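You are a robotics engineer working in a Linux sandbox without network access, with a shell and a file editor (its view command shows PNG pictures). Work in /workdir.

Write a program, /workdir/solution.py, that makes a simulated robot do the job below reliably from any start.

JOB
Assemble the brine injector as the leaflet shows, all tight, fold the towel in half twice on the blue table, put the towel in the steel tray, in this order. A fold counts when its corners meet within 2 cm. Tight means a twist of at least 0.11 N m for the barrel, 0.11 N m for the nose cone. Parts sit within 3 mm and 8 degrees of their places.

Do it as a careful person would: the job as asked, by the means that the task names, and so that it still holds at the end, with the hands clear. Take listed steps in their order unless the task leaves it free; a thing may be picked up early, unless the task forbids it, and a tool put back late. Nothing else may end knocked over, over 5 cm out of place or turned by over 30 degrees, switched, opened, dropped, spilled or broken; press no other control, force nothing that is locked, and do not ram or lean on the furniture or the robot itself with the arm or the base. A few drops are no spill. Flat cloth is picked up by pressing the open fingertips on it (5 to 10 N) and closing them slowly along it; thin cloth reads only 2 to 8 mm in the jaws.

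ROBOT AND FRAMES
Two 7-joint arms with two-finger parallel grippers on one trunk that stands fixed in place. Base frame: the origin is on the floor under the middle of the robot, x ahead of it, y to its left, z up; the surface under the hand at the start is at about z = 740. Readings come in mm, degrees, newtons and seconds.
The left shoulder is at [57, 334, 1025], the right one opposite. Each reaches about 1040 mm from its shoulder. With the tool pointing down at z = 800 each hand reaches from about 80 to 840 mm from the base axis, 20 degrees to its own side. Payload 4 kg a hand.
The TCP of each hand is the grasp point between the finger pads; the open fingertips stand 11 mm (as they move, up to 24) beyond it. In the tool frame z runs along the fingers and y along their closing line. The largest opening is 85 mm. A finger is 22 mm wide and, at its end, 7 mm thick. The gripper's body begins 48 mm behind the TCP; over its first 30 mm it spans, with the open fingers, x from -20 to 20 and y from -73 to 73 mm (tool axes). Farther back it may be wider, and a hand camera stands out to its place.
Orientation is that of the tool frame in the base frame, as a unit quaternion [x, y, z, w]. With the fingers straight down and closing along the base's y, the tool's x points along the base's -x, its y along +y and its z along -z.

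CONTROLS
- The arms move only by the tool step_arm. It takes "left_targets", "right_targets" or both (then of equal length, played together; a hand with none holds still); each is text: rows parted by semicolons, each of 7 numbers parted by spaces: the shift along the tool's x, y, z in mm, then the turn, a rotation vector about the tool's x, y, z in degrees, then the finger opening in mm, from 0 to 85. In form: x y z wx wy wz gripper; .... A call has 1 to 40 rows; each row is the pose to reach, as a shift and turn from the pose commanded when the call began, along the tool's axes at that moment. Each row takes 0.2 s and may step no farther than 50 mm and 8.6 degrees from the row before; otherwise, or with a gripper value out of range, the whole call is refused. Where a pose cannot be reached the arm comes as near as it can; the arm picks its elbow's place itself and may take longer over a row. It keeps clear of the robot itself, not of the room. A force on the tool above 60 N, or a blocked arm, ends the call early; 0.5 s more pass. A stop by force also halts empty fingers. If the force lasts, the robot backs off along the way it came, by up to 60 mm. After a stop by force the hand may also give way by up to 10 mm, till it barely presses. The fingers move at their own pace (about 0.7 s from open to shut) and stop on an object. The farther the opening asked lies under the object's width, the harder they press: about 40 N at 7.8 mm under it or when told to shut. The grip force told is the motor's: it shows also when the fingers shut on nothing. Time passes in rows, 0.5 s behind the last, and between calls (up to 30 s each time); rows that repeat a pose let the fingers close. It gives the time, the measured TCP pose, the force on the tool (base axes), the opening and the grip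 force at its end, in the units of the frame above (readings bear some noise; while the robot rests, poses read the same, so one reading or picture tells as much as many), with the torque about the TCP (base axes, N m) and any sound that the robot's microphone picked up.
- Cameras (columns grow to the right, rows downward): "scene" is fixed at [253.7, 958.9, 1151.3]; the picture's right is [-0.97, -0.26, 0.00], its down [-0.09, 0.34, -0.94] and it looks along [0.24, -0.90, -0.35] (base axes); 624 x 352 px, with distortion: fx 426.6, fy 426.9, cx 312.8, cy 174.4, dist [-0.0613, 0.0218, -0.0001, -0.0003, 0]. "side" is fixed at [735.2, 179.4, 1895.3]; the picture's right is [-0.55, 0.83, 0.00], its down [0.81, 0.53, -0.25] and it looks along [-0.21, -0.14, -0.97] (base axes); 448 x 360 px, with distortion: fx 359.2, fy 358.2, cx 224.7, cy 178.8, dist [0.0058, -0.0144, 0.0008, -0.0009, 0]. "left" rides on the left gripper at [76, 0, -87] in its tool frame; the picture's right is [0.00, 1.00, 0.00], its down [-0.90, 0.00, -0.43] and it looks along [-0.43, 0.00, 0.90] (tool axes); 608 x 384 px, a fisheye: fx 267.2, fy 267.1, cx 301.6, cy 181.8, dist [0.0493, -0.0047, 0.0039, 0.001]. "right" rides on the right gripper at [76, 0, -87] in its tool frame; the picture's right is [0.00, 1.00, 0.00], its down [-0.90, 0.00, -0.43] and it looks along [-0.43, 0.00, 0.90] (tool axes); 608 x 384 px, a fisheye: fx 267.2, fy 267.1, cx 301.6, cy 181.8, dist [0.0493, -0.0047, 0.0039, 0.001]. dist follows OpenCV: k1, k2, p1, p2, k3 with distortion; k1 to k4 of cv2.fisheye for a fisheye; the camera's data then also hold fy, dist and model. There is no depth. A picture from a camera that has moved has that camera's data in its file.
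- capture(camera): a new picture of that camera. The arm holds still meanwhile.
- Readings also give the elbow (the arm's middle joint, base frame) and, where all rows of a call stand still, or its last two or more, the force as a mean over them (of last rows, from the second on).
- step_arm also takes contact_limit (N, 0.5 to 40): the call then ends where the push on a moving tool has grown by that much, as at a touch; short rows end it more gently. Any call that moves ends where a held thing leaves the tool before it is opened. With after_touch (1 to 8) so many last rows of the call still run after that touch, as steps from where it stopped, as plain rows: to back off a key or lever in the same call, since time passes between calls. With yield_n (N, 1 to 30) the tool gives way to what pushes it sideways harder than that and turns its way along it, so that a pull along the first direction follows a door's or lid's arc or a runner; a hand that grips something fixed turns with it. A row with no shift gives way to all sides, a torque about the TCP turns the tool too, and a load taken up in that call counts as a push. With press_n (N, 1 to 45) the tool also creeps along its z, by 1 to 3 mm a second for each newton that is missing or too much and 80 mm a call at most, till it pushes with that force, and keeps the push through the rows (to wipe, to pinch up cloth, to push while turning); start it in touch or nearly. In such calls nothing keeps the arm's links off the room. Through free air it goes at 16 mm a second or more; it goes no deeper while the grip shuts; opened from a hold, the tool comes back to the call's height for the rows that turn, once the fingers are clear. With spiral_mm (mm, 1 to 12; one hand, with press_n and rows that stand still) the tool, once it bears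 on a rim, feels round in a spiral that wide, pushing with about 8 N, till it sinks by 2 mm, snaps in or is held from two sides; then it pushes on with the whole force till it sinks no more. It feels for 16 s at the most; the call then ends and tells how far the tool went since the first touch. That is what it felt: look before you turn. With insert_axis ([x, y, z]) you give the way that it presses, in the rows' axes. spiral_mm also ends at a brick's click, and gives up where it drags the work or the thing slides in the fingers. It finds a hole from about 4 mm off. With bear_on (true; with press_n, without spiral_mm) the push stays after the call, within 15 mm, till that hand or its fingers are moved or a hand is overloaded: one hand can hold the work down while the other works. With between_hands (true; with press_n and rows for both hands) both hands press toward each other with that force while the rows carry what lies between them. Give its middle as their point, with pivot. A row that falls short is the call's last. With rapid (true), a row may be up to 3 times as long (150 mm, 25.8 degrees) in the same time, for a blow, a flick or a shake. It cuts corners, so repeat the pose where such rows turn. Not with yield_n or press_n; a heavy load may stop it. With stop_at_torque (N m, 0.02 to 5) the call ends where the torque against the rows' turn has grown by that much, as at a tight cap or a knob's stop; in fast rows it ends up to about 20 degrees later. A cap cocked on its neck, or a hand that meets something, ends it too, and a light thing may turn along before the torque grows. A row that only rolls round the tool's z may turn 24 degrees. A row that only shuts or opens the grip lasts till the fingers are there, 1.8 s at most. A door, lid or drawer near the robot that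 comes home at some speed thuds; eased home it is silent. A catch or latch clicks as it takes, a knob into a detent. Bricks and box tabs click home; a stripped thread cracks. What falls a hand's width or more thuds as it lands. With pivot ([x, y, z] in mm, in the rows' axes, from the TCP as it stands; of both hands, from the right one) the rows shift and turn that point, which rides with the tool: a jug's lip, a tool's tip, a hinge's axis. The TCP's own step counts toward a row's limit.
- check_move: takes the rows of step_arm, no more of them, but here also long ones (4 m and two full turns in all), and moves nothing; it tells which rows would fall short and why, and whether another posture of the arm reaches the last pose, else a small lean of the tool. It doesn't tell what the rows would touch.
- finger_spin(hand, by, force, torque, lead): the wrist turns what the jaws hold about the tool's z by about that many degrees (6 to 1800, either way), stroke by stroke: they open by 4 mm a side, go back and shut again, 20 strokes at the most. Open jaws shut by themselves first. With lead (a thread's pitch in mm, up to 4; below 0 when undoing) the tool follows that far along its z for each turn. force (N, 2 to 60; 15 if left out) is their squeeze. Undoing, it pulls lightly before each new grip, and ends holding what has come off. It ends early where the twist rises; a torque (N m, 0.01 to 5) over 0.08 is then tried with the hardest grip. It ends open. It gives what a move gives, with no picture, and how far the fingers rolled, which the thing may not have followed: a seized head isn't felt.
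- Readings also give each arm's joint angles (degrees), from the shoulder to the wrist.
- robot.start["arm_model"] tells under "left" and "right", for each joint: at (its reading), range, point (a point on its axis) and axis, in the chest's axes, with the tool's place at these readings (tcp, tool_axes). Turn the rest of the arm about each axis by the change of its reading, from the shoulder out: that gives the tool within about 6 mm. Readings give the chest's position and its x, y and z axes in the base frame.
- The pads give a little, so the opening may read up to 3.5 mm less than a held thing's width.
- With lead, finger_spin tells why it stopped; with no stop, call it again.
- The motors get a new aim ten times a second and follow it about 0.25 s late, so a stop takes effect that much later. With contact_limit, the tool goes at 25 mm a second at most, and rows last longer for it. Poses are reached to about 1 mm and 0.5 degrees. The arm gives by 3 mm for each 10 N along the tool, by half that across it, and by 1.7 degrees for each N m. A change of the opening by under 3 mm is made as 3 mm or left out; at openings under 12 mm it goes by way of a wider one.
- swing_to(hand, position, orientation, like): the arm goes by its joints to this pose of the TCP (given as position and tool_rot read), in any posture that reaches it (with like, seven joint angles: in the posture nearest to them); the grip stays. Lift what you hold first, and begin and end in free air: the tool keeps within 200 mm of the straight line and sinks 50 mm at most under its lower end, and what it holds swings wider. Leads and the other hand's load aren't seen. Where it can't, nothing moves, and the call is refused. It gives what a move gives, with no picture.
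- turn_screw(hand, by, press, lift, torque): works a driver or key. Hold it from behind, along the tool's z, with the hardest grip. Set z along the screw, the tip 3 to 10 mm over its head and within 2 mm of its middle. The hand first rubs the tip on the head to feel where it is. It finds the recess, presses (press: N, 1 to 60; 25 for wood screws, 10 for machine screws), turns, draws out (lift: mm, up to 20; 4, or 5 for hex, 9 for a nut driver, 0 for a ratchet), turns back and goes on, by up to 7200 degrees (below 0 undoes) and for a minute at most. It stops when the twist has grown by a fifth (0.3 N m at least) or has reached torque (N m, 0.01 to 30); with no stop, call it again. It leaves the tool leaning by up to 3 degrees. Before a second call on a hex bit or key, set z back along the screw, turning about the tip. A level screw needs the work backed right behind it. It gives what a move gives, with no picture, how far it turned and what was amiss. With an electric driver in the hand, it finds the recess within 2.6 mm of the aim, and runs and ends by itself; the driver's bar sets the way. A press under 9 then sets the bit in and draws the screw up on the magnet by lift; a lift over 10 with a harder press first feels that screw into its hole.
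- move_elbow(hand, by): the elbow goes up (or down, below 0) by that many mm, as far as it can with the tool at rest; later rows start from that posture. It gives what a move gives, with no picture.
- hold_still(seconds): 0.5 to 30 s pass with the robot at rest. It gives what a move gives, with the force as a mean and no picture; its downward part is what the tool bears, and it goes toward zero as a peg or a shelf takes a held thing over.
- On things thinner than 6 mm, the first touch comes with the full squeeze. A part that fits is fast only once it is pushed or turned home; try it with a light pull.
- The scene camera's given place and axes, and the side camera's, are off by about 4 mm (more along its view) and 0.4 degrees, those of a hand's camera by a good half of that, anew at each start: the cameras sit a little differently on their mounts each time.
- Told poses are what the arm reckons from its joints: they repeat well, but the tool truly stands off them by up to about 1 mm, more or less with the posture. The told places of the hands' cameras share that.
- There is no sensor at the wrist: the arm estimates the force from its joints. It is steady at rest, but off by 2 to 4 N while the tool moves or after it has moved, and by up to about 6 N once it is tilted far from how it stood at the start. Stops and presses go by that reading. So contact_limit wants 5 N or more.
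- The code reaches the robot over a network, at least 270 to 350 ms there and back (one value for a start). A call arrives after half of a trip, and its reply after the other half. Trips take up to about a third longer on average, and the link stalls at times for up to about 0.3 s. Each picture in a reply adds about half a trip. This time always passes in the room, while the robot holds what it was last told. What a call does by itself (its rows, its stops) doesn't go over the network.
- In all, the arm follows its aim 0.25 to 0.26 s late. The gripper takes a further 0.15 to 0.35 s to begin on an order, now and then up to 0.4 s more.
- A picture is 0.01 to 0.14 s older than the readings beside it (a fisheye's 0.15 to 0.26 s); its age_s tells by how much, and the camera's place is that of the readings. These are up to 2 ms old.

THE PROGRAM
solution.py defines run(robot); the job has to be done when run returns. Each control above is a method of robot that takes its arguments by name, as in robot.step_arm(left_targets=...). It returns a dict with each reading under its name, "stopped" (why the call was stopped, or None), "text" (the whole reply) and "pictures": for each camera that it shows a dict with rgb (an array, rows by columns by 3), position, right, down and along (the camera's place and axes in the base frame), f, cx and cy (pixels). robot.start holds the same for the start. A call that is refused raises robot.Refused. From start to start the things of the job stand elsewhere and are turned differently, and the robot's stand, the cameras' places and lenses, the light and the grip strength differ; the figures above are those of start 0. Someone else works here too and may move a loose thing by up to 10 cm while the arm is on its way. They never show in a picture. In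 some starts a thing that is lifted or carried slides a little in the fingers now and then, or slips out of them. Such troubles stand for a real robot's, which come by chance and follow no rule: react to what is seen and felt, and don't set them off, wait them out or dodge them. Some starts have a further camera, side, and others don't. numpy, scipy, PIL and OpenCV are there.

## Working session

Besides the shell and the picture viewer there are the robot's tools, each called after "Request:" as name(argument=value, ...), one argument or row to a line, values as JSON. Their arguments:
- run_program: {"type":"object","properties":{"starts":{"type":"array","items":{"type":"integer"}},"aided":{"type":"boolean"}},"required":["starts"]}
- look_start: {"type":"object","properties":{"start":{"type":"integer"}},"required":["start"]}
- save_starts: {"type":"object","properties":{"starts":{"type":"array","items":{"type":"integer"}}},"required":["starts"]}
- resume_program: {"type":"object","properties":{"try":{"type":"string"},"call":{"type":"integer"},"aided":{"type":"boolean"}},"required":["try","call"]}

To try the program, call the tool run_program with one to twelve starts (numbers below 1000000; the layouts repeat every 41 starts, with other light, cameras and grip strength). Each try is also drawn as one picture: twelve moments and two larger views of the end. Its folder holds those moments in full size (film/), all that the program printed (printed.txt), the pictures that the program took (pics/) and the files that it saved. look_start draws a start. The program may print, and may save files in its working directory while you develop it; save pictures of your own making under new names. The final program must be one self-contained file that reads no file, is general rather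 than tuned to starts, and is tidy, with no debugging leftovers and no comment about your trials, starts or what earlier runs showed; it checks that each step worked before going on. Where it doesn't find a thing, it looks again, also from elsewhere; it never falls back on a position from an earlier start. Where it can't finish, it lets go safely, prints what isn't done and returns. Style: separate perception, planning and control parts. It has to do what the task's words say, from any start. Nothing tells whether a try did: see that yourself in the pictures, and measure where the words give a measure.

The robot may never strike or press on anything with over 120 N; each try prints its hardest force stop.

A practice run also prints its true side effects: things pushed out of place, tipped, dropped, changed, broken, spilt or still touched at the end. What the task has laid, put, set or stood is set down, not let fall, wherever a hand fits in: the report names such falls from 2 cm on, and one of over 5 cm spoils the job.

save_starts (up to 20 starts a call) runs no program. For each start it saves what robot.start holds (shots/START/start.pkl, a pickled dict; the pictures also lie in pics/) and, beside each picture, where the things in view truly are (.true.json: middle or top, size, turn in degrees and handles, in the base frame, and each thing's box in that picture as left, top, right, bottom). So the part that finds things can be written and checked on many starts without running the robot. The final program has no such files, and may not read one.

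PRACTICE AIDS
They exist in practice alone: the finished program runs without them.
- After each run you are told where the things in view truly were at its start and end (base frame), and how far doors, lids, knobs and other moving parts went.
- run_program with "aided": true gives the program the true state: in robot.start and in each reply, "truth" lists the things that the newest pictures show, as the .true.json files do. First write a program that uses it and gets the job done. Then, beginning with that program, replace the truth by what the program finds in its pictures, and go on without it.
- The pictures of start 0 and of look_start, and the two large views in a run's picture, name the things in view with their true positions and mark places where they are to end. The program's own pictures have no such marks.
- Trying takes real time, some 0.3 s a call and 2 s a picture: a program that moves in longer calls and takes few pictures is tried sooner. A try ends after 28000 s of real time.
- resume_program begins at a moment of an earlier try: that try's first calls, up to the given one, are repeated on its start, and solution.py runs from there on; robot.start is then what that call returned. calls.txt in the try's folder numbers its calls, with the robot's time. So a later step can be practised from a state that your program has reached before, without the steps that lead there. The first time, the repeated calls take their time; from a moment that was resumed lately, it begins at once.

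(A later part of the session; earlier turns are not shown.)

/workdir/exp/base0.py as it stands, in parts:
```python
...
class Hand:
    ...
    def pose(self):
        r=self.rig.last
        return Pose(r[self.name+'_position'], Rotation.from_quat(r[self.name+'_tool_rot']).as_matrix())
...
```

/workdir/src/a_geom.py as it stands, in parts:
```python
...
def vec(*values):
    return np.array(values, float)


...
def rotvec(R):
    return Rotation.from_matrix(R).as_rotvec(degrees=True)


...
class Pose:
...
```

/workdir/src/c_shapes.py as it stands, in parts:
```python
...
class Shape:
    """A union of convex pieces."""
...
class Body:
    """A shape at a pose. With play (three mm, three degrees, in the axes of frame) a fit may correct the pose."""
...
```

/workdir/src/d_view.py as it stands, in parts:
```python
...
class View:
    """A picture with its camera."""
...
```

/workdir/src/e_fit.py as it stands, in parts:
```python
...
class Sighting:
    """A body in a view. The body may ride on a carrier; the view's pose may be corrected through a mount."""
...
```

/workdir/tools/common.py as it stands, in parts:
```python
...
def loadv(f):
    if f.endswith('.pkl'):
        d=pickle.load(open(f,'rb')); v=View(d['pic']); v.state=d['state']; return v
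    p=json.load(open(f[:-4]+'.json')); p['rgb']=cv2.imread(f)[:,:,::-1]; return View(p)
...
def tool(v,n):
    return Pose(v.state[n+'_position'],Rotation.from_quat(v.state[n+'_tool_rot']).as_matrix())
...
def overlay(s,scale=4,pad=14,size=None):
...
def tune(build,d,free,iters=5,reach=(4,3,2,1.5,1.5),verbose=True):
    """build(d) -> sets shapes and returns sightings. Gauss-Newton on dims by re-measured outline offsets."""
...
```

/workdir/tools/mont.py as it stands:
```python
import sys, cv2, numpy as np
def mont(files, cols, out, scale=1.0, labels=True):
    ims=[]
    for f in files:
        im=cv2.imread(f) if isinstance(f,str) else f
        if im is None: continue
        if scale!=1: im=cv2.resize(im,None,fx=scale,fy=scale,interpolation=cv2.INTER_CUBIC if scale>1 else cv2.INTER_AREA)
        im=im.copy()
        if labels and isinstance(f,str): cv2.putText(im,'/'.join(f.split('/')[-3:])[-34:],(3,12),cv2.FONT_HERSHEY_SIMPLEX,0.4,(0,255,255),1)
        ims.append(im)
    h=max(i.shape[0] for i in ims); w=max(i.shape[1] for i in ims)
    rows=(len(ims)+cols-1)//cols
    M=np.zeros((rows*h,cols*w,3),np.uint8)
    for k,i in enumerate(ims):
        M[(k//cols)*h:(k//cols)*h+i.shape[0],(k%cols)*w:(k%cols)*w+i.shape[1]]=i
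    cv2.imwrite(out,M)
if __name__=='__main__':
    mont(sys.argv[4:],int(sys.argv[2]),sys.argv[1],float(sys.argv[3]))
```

View /workdir/tmp/a.png

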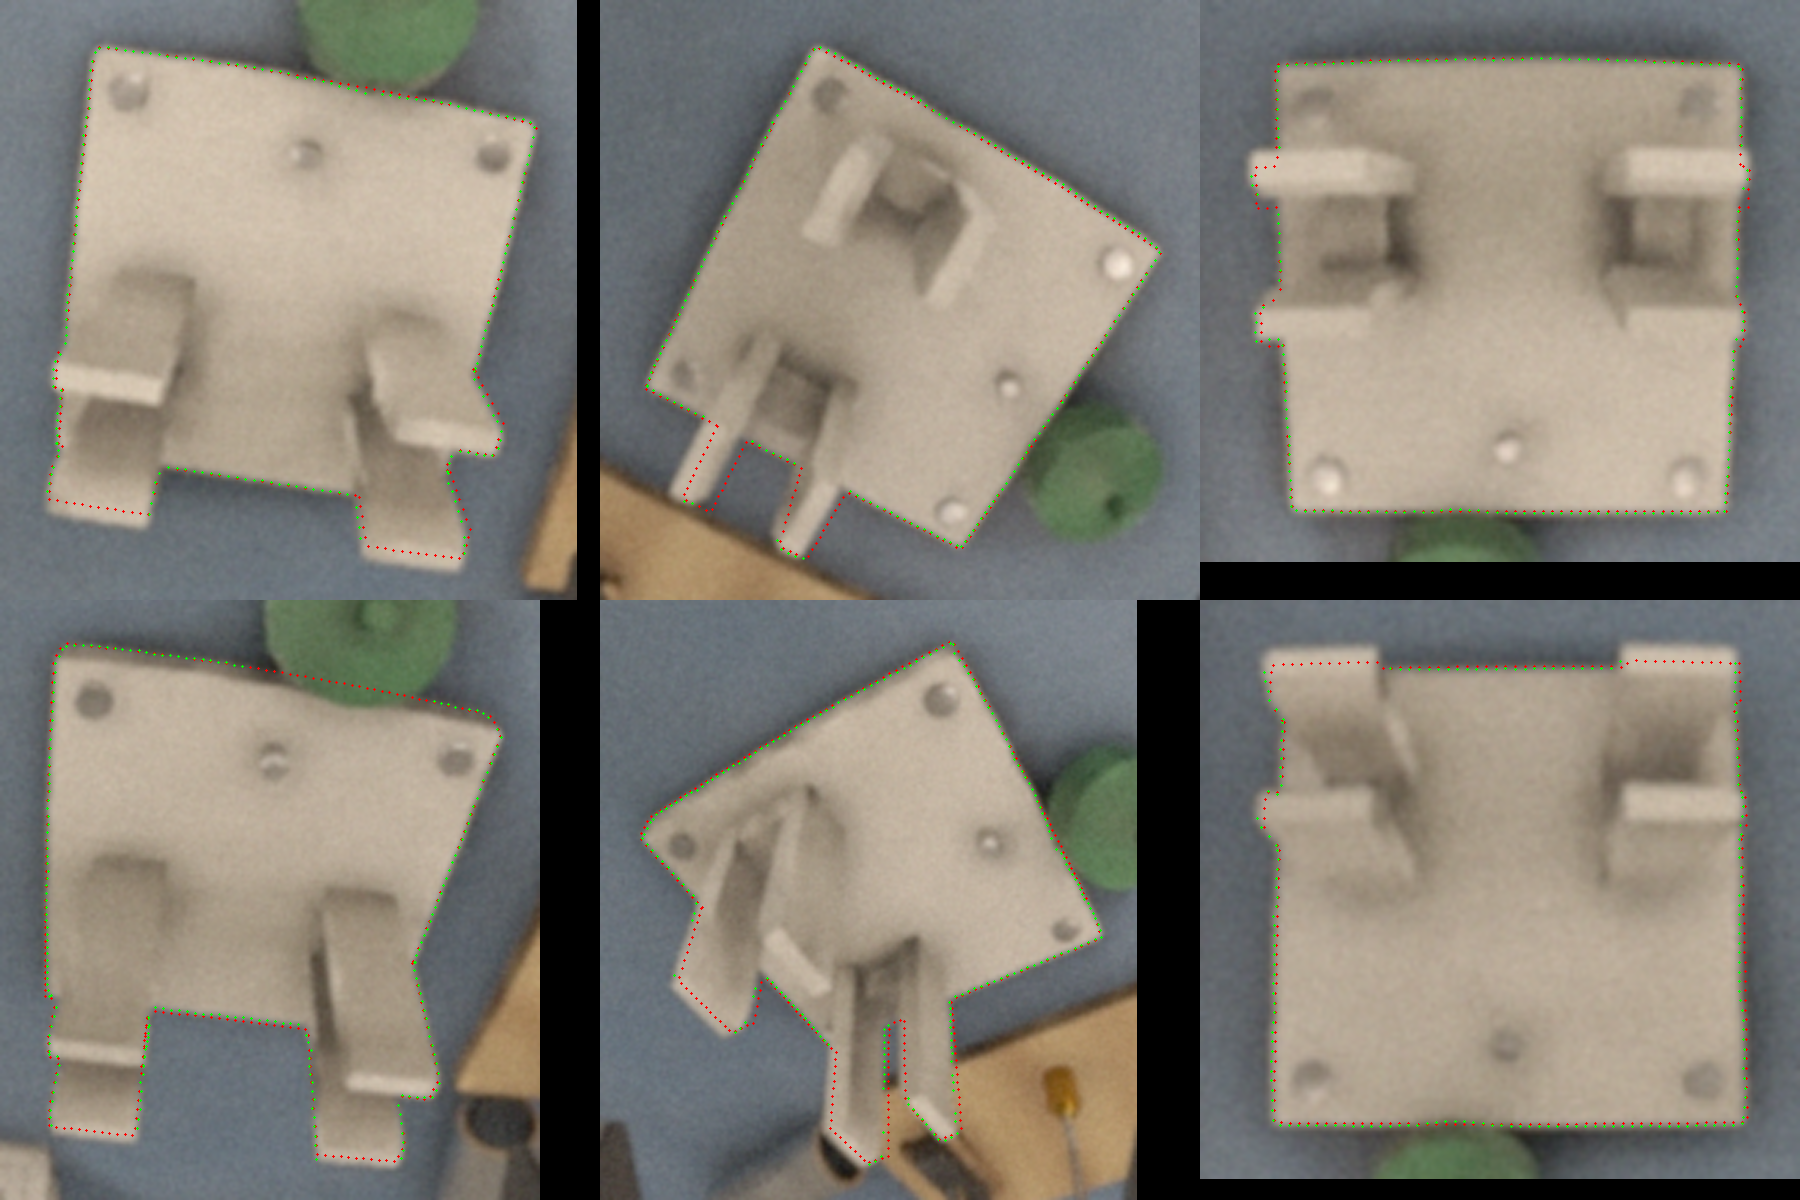

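```bash
cd /workdir; cat > tmp/ba.py <<'EOF'
import sys,time; sys.path.insert(0,'tools')
from common import *
tc=loadv('shots/11/pics/000_left.png').table_colour
def lv(f):
    d=pickle.load(open(f,'rb')); v=View(d['pic'],tc); v.state=d['state']; return v
V=[lv(f) for f in sorted(glob.glob('runs/004*/v*stand.pkl'))]+[lv(f) for f in sorted(glob.glob('runs/002*/v*parts.pkl'))[:5]]
def stand(d):
    P=[Box((d[0],-d[2],0),(d[1],d[2],d[3]))]
    for sx in(-1,1):
        for sy in(-1,1): P.append(Box((sx*d[4],sy*d[6],d[3]),(sx*d[5],sy*d[7],d[8])))
    return Shape(*P)
I=Pose(np.zeros(3))
def tip(w): return 11+math.sqrt(57.15**2-(37.1-(85-w)/2)**2)-43.5
hid=Shape(Box((-20,40,-80),(20,78,11)),Box((-20,-40,-80),(20,-78,11)),Box((-20,-45,-100),(20,45,-45)))
for top in (82,83,84,85):
    B=Body(stand([-70,40,55,12,8.6,16.1,22,42,top]),Pose(vec(629,119,740)),(5,5,0.7,0.1,0.1,3),colour='white')
    M=Body(None,I,(2,2,2,.25,.25,.25),frame=I)
    S=[Sighting(v,B,mount=M,hiding=[Body(hid,tool(v,'left'))],spacing=2,weight=0.3) for v in V]
    print(top,fit(S,(8,6,4,2.5,2,1.5)),B.pose.p,rotvec(B.pose.R),M.pose.p,rotvec(M.pose.R))
    if top==83: M0=M.pose
F=[lv(f) for f in sorted(glob.glob('runs/004*/v*fing.pkl'))]
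def pads(w,e):
    t=tip(w)+e[0]
    return Shape(*[Box((-e[1],s*(w/2+e[2]),t-37),(e[1],s*(w/2+e[3]),t)) for s in(-1,1)],*[Box((-e[4],s*(w/2+5),t-37),(e[4],s*(w/2+e[5]),t-e[6])) for s in(-1,1)])
def links(w): return Shape(*[Box((-18,s*(w/2-0),tip(w)-60),(18,s*(w/2+35),tip(w)-33)) for s in(-1,1)])
M2=Body(None,M0,frame=I)
def build2(e):
    return [Sighting(v,Body(pads(v.state['left_gripper_width'],e),tool(v,'left')),mount=M2,hiding=[Body(links(v.state['left_gripper_width']),tool(v,'left'))],spacing=0.8) for v in F]
e=tune(build2,[0,11,0,7.5,8,14,6],range(7),reach=(3,2,2,1.5,1.5))
S2=build2(e); fit(S2,(2,)); print([v.state['left_gripper_width'] for v in F],[round(s.support,2) for s in S2])
mont([overlay(s,size=900) for s in S2[:1]+S2[2:4]+S2[5:]],2,'tmp/a.png')
EOF
python3 tmp/ba.py
```

```text
82 0.7884115975348004 [629.76 119.53 739.43] [-0.03  0.03 -0.08] [ 2.03  2.87 -1.9 ] [0.06 0.08 0.15]
83 0.7917464981763025 [629.73 119.46 738.91] [-0.03  0.03 -0.13] [ 1.99  2.92 -1.7 ] [0.08 0.08 0.19]
84 0.7698436139388883 [629.71 119.47 738.83] [-0.03  0.03 -0.15] [ 1.95  3.02 -1.83] [0.1  0.09 0.21]
85 0.740639451666366 [629.72 119.48 739.03] [-0.03  0.03 -0.11] [ 1.97  2.96 -1.87] [0.08 0.09 0.19]
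3 [-0.51 10.49 -0.51  8.01  7.24 13.49  6.29] -0.429
2 [-0.94 10.15 -1.02  8.13  7.62 13.83  6.52] -0.418
2 [-1.45 10.04 -0.95  8.37  8.12 14.07  6.74] -0.461
1.5 [-1.42 10.02 -0.94  8.36  8.12 14.11  6.92] -0.423
1.5 [-1.35 10.   -0.94  8.38  8.12 14.1   7.17] -0.422
[85.2, 60.4, 40.4, 21.2, 8.8, 0.0] [0.48, 0.44, 0.52, 0.53, 0.43, 0.39]
```

View /workdir/tmp/a.png

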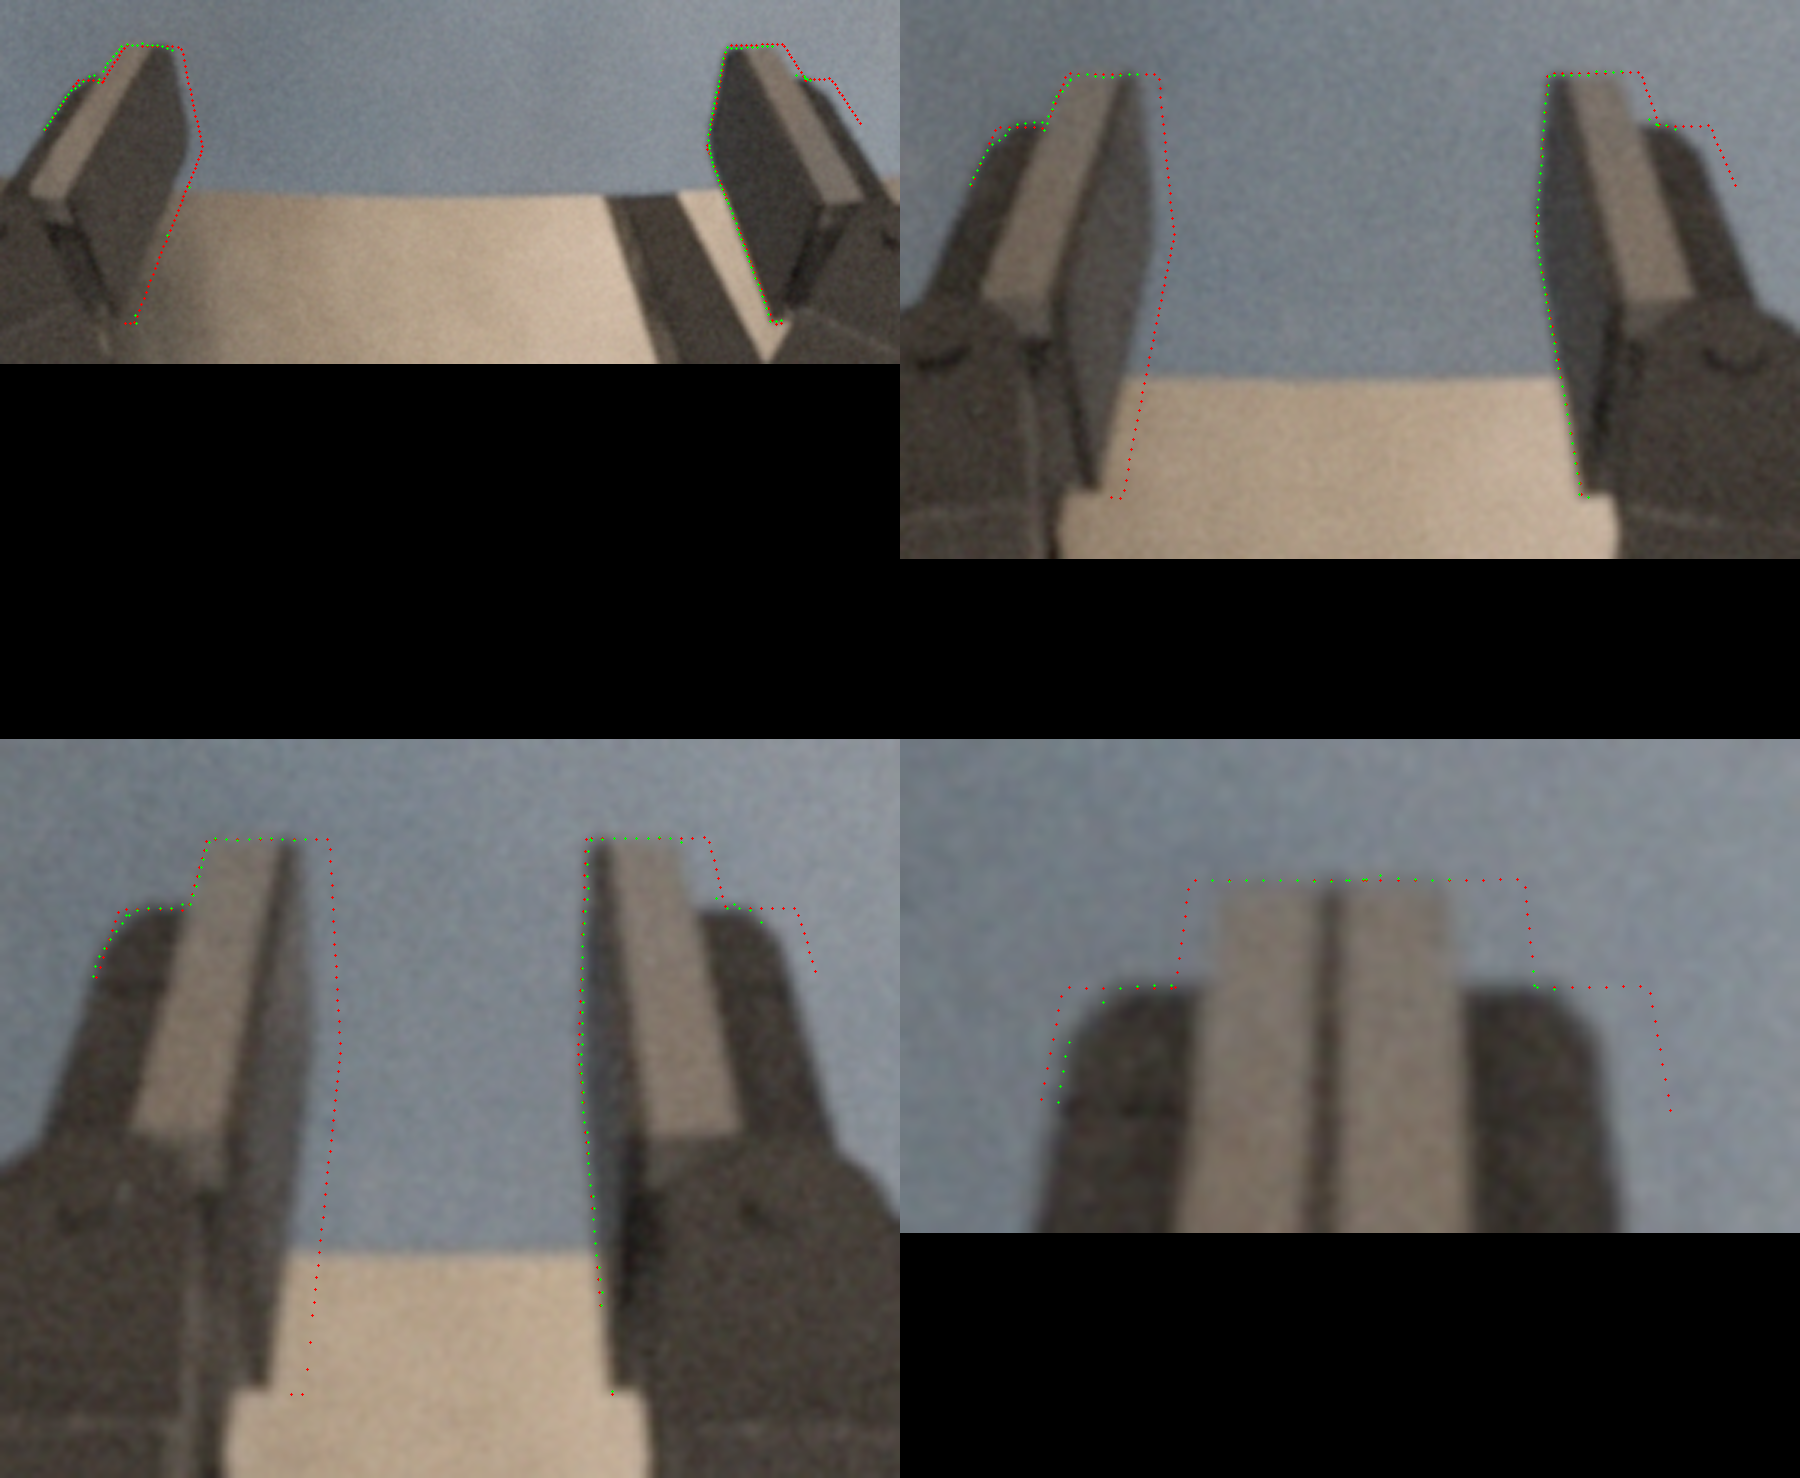

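```bash
cd /workdir; python3 - <<'EOF'
s=open('tmp/ba.py').read()
i=s.index('M2=Body')
s=s[:i].replace('(82,83,84,85)','(82.5,)').replace('top==83','1')+'''
M2=Body(None,M0,frame=I)
def build2(e):
    global M2
    M2=Body(None,M0,(2,2,2,0.001,0.001,0.001),frame=I)
    return [Sighting(v,Body(pads(v.state['left_gripper_width'],e),tool(v,'left')),mount=M2,hiding=[Body(links(v.state['left_gripper_width']),tool(v,'left'))],spacing=0.8) for v in F[:5]]
def build3(e):
    S=build2(e); fit(S,(5,4,3)); return S
e=tune(build3,[0,11,0.2,6.5,8,12.5,6],range(2,7),reach=(3,2,2,1.5))
S2=build3(e); fit(S2,(2,)); print([round(s.support,2) for s in S2],M2.pose.p,M0.p)
for s in S2:
    s.mount=Body(None,M2.pose,(2,2,2,0.001,0.001,0.001),frame=I); fit([s],(2,2,1.5)); print(s.mount.pose.p,s.support)
S2=build2(e); M2.play=vec(2,2,2,1,1,1); print(fit(S2,(5,4,3,2,2,1.5)),M2.pose.p,rotvec(M2.pose.R))
mont([overlay(s,size=900) for s in S2[:1]+S2[3:4]],2,'tmp/a.png')
'''
open('tmp/ba.py','w').write(s)
EOF
python3 tmp/ba.py
```

```text
82.5 0.7921508746070279 [629.74 119.49 739.1 ] [-0.03  0.03 -0.1 ] [ 1.99  2.86 -1.73] [0.07 0.09 0.17]
3 [ 0.   11.    0.04  6.68  8.61 12.48  6.57] -0.817
2 [ 0.   11.    0.11  6.76  8.82 12.3   6.44] -0.721
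2 [ 0.   11.    0.14  6.76  8.85 12.3   6.43] -0.723
1.5 [ 0.   11.    0.16  6.74  8.86 12.22  6.45] -0.65
[0.63, 0.7, 0.79, 0.86, 0.8] [3.02 1.79 1.7 ] [ 1.99  2.86 -1.73]
[3.05 1.85 1.72] 0.6205617008671593
[3.04 1.84 1.79] 0.6784066253256176
[3.05 1.67 1.86] 0.7765333295834704
[3.04 1.64 2.16] 0.8649322055343653
[2.94 1.62 0.28] 0.8000919411256954
0.7501831397608375 [3.12 3.15 1.44] [ 0.75 -0.    0.02]
```

```bash
cd /workdir && ls -la && wc -l src/*.py exp/*.py tools/*.py
```

```text
total 60
drwxr-xr-x 10 agent agent  4096 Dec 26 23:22 .
drwxr-xr-x 22 root  root   4096 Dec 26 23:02 ..
drwxr-xr-x  2 agent agent  4096 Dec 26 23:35 exp
drwxr-xr-x  2 agent agent  4096 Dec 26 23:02 pics
drwxr-xr-x  8 agent agent  4096 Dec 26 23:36 runs
drwxr-xr-x 22 agent agent  4096 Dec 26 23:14 shots
-rw-r--r--  1 agent agent 14391 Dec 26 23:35 solution.py
drwxr-xr-x  2 agent agent  4096 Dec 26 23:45 src
drwxr-xr-x  3 agent agent  4096 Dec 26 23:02 start0
drwxr-xr-x  2 agent agent  4096 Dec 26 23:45 tmp
drwxr-xr-x  2 agent agent  4096 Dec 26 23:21 tools
   95 src/a_geom.py
   95 src/b_kin.py
   60 src/c_shapes.py
  117 src/d_view.py
  158 src/e_fit.py
   49 exp/base0.py
   24 exp/e1.py
   45 exp/e2.py
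   45 exp/e3.py
   56 tools/common.py
   18 tools/mont.py
   18 tools/truth.py
  780 total
```

```bash
cd /workdir && cat src/a_geom.py src/b_kin.py src/c_shapes.py
```

```text
import math

import cv2
import numpy as np
from scipy import ndimage, optimize
from scipy.spatial.transform import Rotation

# ---------------------------------------------------------------------------
# Geometry (millimetres and degrees throughout)
# ---------------------------------------------------------------------------

X, Y, Z = np.eye(3)


def vec(*values):
    return np.array(values, float)


def unit(v):
    v = np.asarray(v, float)
    return v / max(np.linalg.norm(v), 1e-12)


def norm(v):
    return float(np.linalg.norm(v))


def wrap(angle, period=360.0):
    return (angle + period / 2) % period - period / 2


def heading(angle):
    """The level unit vector at this angle from the base's x."""
    return vec(math.cos(math.radians(angle)), math.sin(math.radians(angle)), 0)


def bearing(v):
    return math.degrees(math.atan2(v[1], v[0]))


def turn(axis, angle):
    return Rotation.from_rotvec(unit(axis) * math.radians(angle)).as_matrix()


def rotvec(R):
    return Rotation.from_matrix(R).as_rotvec(degrees=True)


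def from_rotvec(w):
    return Rotation.from_rotvec(np.asarray(w, float), degrees=True).as_matrix()


def angle_between(a, b):
    return math.degrees(math.acos(np.clip(unit(a) @ unit(b), -1, 1)))


def align(a, b):
    """The least rotation that takes direction a to direction b."""
    axis = np.cross(unit(a), unit(b))
    return np.eye(3) if norm(axis) < 1e-9 else turn(axis, angle_between(a, b))


def down(yaw=0.0, pitch=0.0):
    """Tool orientation: fingers down, the camera looking towards yaw; pitch swings the fingers that way."""
    return turn(Z, yaw) @ turn(Y, -pitch) @ np.diag([-1.0, 1.0, -1.0])


class Pose:
    def __init__(self, p, R=None):
        self.p = np.array(p, float)
        self.R = np.eye(3) if R is None else np.array(R, float)

    def __matmul__(self, other):
        if isinstance(other, Pose):
            return Pose(self.p + self.R @ other.p, self.R @ other.R)
        return np.asarray(other, float) @ self.R.T + self.p

    def inverse(self):
        return Pose(-self.R.T @ self.p, self.R.T)

    def shifted(self, shift):
        return Pose(self.p + shift, self.R)

    def turned(self, R, about=None):
        about = self.p if about is None else about
        return Pose(about + R @ (self.p - about), R @ self.R)

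    def towards(self, other, share):
        w = rotvec(self.R.T @ other.R)
        return Pose(self.p + share * (other.p - self.p), self.R @ from_rotvec(share * w))

    def gap(self, other):
        """Distance and angle to another pose."""
        return norm(other.p - self.p), norm(rotvec(self.R.T @ other.R))


def turns(axes, angles):
    """Rotation matrices for arrays of unit axes and angles."""
    return Rotation.from_rotvec(axes * np.asarray(angles, float)[..., None], degrees=True).as_matrix()


def signed_angles(a, b, axis):
    return np.degrees(np.arctan2((np.cross(a, b) * axis).sum(-1), (a * b).sum(-1)))


def units(v):
    return v / np.maximum(np.linalg.norm(v, axis=-1, keepdims=True), 1e-9)


class Kinematics:
    """One arm: shoulder, elbow and wrist, with the elbow free to swivel."""

    SWIVELS = np.arange(-100.0, 101.0, 5.0)

    def __init__(self, start, name):
        model = start["arm_model"][name]
        chest = Pose(start["chest position"], Rotation.from_matrix(np.array(start["chest axes"]).T).as_matrix())
        self.at = np.array(model["at"], float)
        self.limits = np.array(model["range"], float)
        self.points = chest @ model["point"]
        self.axes = units(np.array(model["axis"], float) @ chest.R.T)
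        self.tool = chest @ Pose(model["tcp"], Rotation.from_matrix(np.array(model["tool_axes"]).T).as_matrix())
        shoulder, elbow, wrist = self.points[[1, 3, 5]]
        self.shoulder = vec(*self.points[0, :2], shoulder[2])
        self.outward = np.sign(shoulder[1])
        self.upper, self.fore, self.hand = norm(elbow - shoulder), norm(wrist - elbow), norm(self.tool.p - wrist)
        links = [Z, unit(elbow - shoulder), unit(wrist - elbow), self.tool.R[:, 2]]
        self.senses = np.ones(7)
        self.senses[::2] = [np.sign(self.axes[2 * i] @ links[i]) for i in range(4)]
        self.senses[1::2] = [np.sign(self.axes[2 * i + 1] @ np.cross(links[i], links[i + 1])) for i in range(3)]
        self.zero = np.zeros(7)
        self.zero = self.at - self._angles(*(v[None] for v in links[1:3]), self.tool.R[None], 1.0)[0]

    def _angles(self, upper, fore, R, flip):
        """Joint angles from the directions of the links."""
        hand = R[..., 2] + 0 * fore
        hinges = [units(np.cross(Z, upper)), units(np.cross(upper, fore)), flip * units(np.cross(fore, hand))]
        angles = [signed_angles(Y, hinges[0], Z), signed_angles(Z, upper, hinges[0]),
                  signed_angles(hinges[0], hinges[1], upper), signed_angles(upper, fore, hinges[1]),
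                  signed_angles(hinges[1], hinges[2], fore), signed_angles(fore, hand, hinges[2]),
                  signed_angles(hinges[2], R[..., 1], hand)]
        return wrap(np.stack(angles, -1) * self.senses + self.zero)

    def forward(self, joints):
        """Tool positions, tool orientations and the (shoulder, elbow, wrist) points for rows of joint angles."""
        joints = np.atleast_2d(joints)
        R, p = np.tile(np.eye(3), (len(joints), 1, 1)), np.zeros((len(joints), 3))
        skeleton = []
        for i in range(7):
            if i % 2:
                skeleton.append(R @ self.points[i] + p)
            step = turns(self.axes[i], joints[:, i] - self.at[i])
            p = p + np.einsum("nij,nj->ni", R, self.points[i] - step @ self.points[i])
            R = R @ step
        return R @ self.tool.p + p, R @ self.tool.R, np.stack(skeleton, 1)

    def postures(self, poses):
        """For each pose, the joint angles of all swivels and both wrist flips, and what each costs (inf: no such)."""
        R = np.array([pose.R for pose in poses])[:, None]
        reach = np.array([pose.p for pose in poses]) - self.hand * R[:, 0, :, 2] - self.shoulder
        span = np.linalg.norm(reach, axis=-1, keepdims=True)
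        along = reach / span
        aside = units(np.cross(Z, along))
        above = np.cross(along, aside)
        lead = (self.upper ** 2 - self.fore ** 2 + span ** 2) / (2 * span)
        radius = np.sqrt(np.maximum(self.upper ** 2 - lead ** 2, 1.0))
        swivel = np.radians(self.SWIVELS)[None, :, None]
        elbow = (lead * along)[:, None] + radius[:, None] * (
            np.cos(swivel) * above[:, None] + np.sin(swivel) * self.outward * aside[:, None])
        upper, fore = units(elbow), units(reach[:, None] - elbow)
        joints = np.concatenate([self._angles(upper, fore, R, flip) for flip in (1.0, -1.0)], 1)
        room = np.minimum(joints - self.limits[:, 0], self.limits[:, 1] - joints)
        cost = (np.maximum(1 - (room - 3) / vec(25, 20, 25, 25, 35, 14, 25), 0) ** 2).sum(-1) * 3
        cost += ((np.tile(self.SWIVELS, 2) - 15) / 45) ** 2
        cost += 3 * np.maximum(1 - np.abs(joints[..., 5]) / 30, 0) ** 2 + 0.7 * (joints[..., 5] < 0)
        cost += 2 * np.maximum(1 - joints[..., 1] / 15, 0) ** 2
        cost[(room.min(-1) < 3) | (span > self.upper + self.fore - 4)] = np.inf
        return joints, cost

    def best_posture(self, poses, near=None):
        """Joint angles for each of these neighbouring poses, all in one posture, and its cost."""
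        joints, cost = self.postures(poses)
        total = cost.max(0)
        if len(poses) > 1:
            total[np.abs(np.diff(joints, axis=0)).max((0, 2)) > 100] = np.inf
        if near is not None:
            total = total + np.abs(joints[0] - near).max(-1) / 200
        best = int(np.argmin(total))
        return joints[:, best], float(total[best])


class Box:
    def __init__(self, low, high):
        self.low, self.high = np.minimum(low, high).astype(float), np.maximum(low, high).astype(float)
        self.vertices = np.array([[x, y, z] for x in (low[0], high[0]) for y in (low[1], high[1])
                                  for z in (low[2], high[2])], float)

    def distance(self, points):
        q = np.abs(points - (self.low + self.high) / 2) - (self.high - self.low) / 2
        return np.linalg.norm(np.maximum(q, 0), axis=-1) + np.minimum(q.max(-1), 0)


class Lathe:
    """A convex solid of revolution about z, given by (radius, height) rings."""

    def __init__(self, *rings, at=(0.0, 0.0)):
        self.rings, self.at = np.array(rings, float), vec(*at, 0)
        circle = np.array([heading(a) for a in np.arange(0, 360, 7.5)])
        self.vertices = np.concatenate([self.at + r * circle + z * Z for r, z in rings])

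    def distance(self, points):
        r, z = self.rings.T
        radial = np.hypot(*(points[..., :2] - self.at[:2]).T).T - np.interp(points[..., 2], z, r)
        axial = np.maximum(z[0] - points[..., 2], points[..., 2] - z[-1])
        return np.hypot(np.maximum(radial, 0), np.maximum(axial, 0)) + np.minimum(np.maximum(radial, axial), 0)


class Shape:
    """A union of convex pieces."""

    def __init__(self, *pieces):
        self.pieces = pieces
        self.vertices = np.concatenate([piece.vertices for piece in pieces])
        low, high = self.vertices.min(0), self.vertices.max(0)
        self.middle, self.height = (low + high) / 2, high[2]
        self.extent = np.linalg.norm(self.vertices - self.middle, axis=1).max()

    def distance(self, points):
        return np.min([piece.distance(points) for piece in self.pieces], axis=0)


class Body:
    """A shape at a pose. With play (three mm, three degrees, in the axes of frame) a fit may correct the pose."""

    def __init__(self, shape, pose, play=(0,) * 6, frame=None, colour=None):
        self.shape, self.pose, self.colour = shape, pose, colour
        self.play = np.array(play, float)
        self.frame = frame or Pose(pose @ shape.middle)

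    @property
    def middle(self):
        return self.pose @ self.shape.middle

    @property
    def axis(self):
        return self.pose.R[:, 2]

    def distance(self, points):
        return self.shape.distance(self.pose.inverse() @ points)
```

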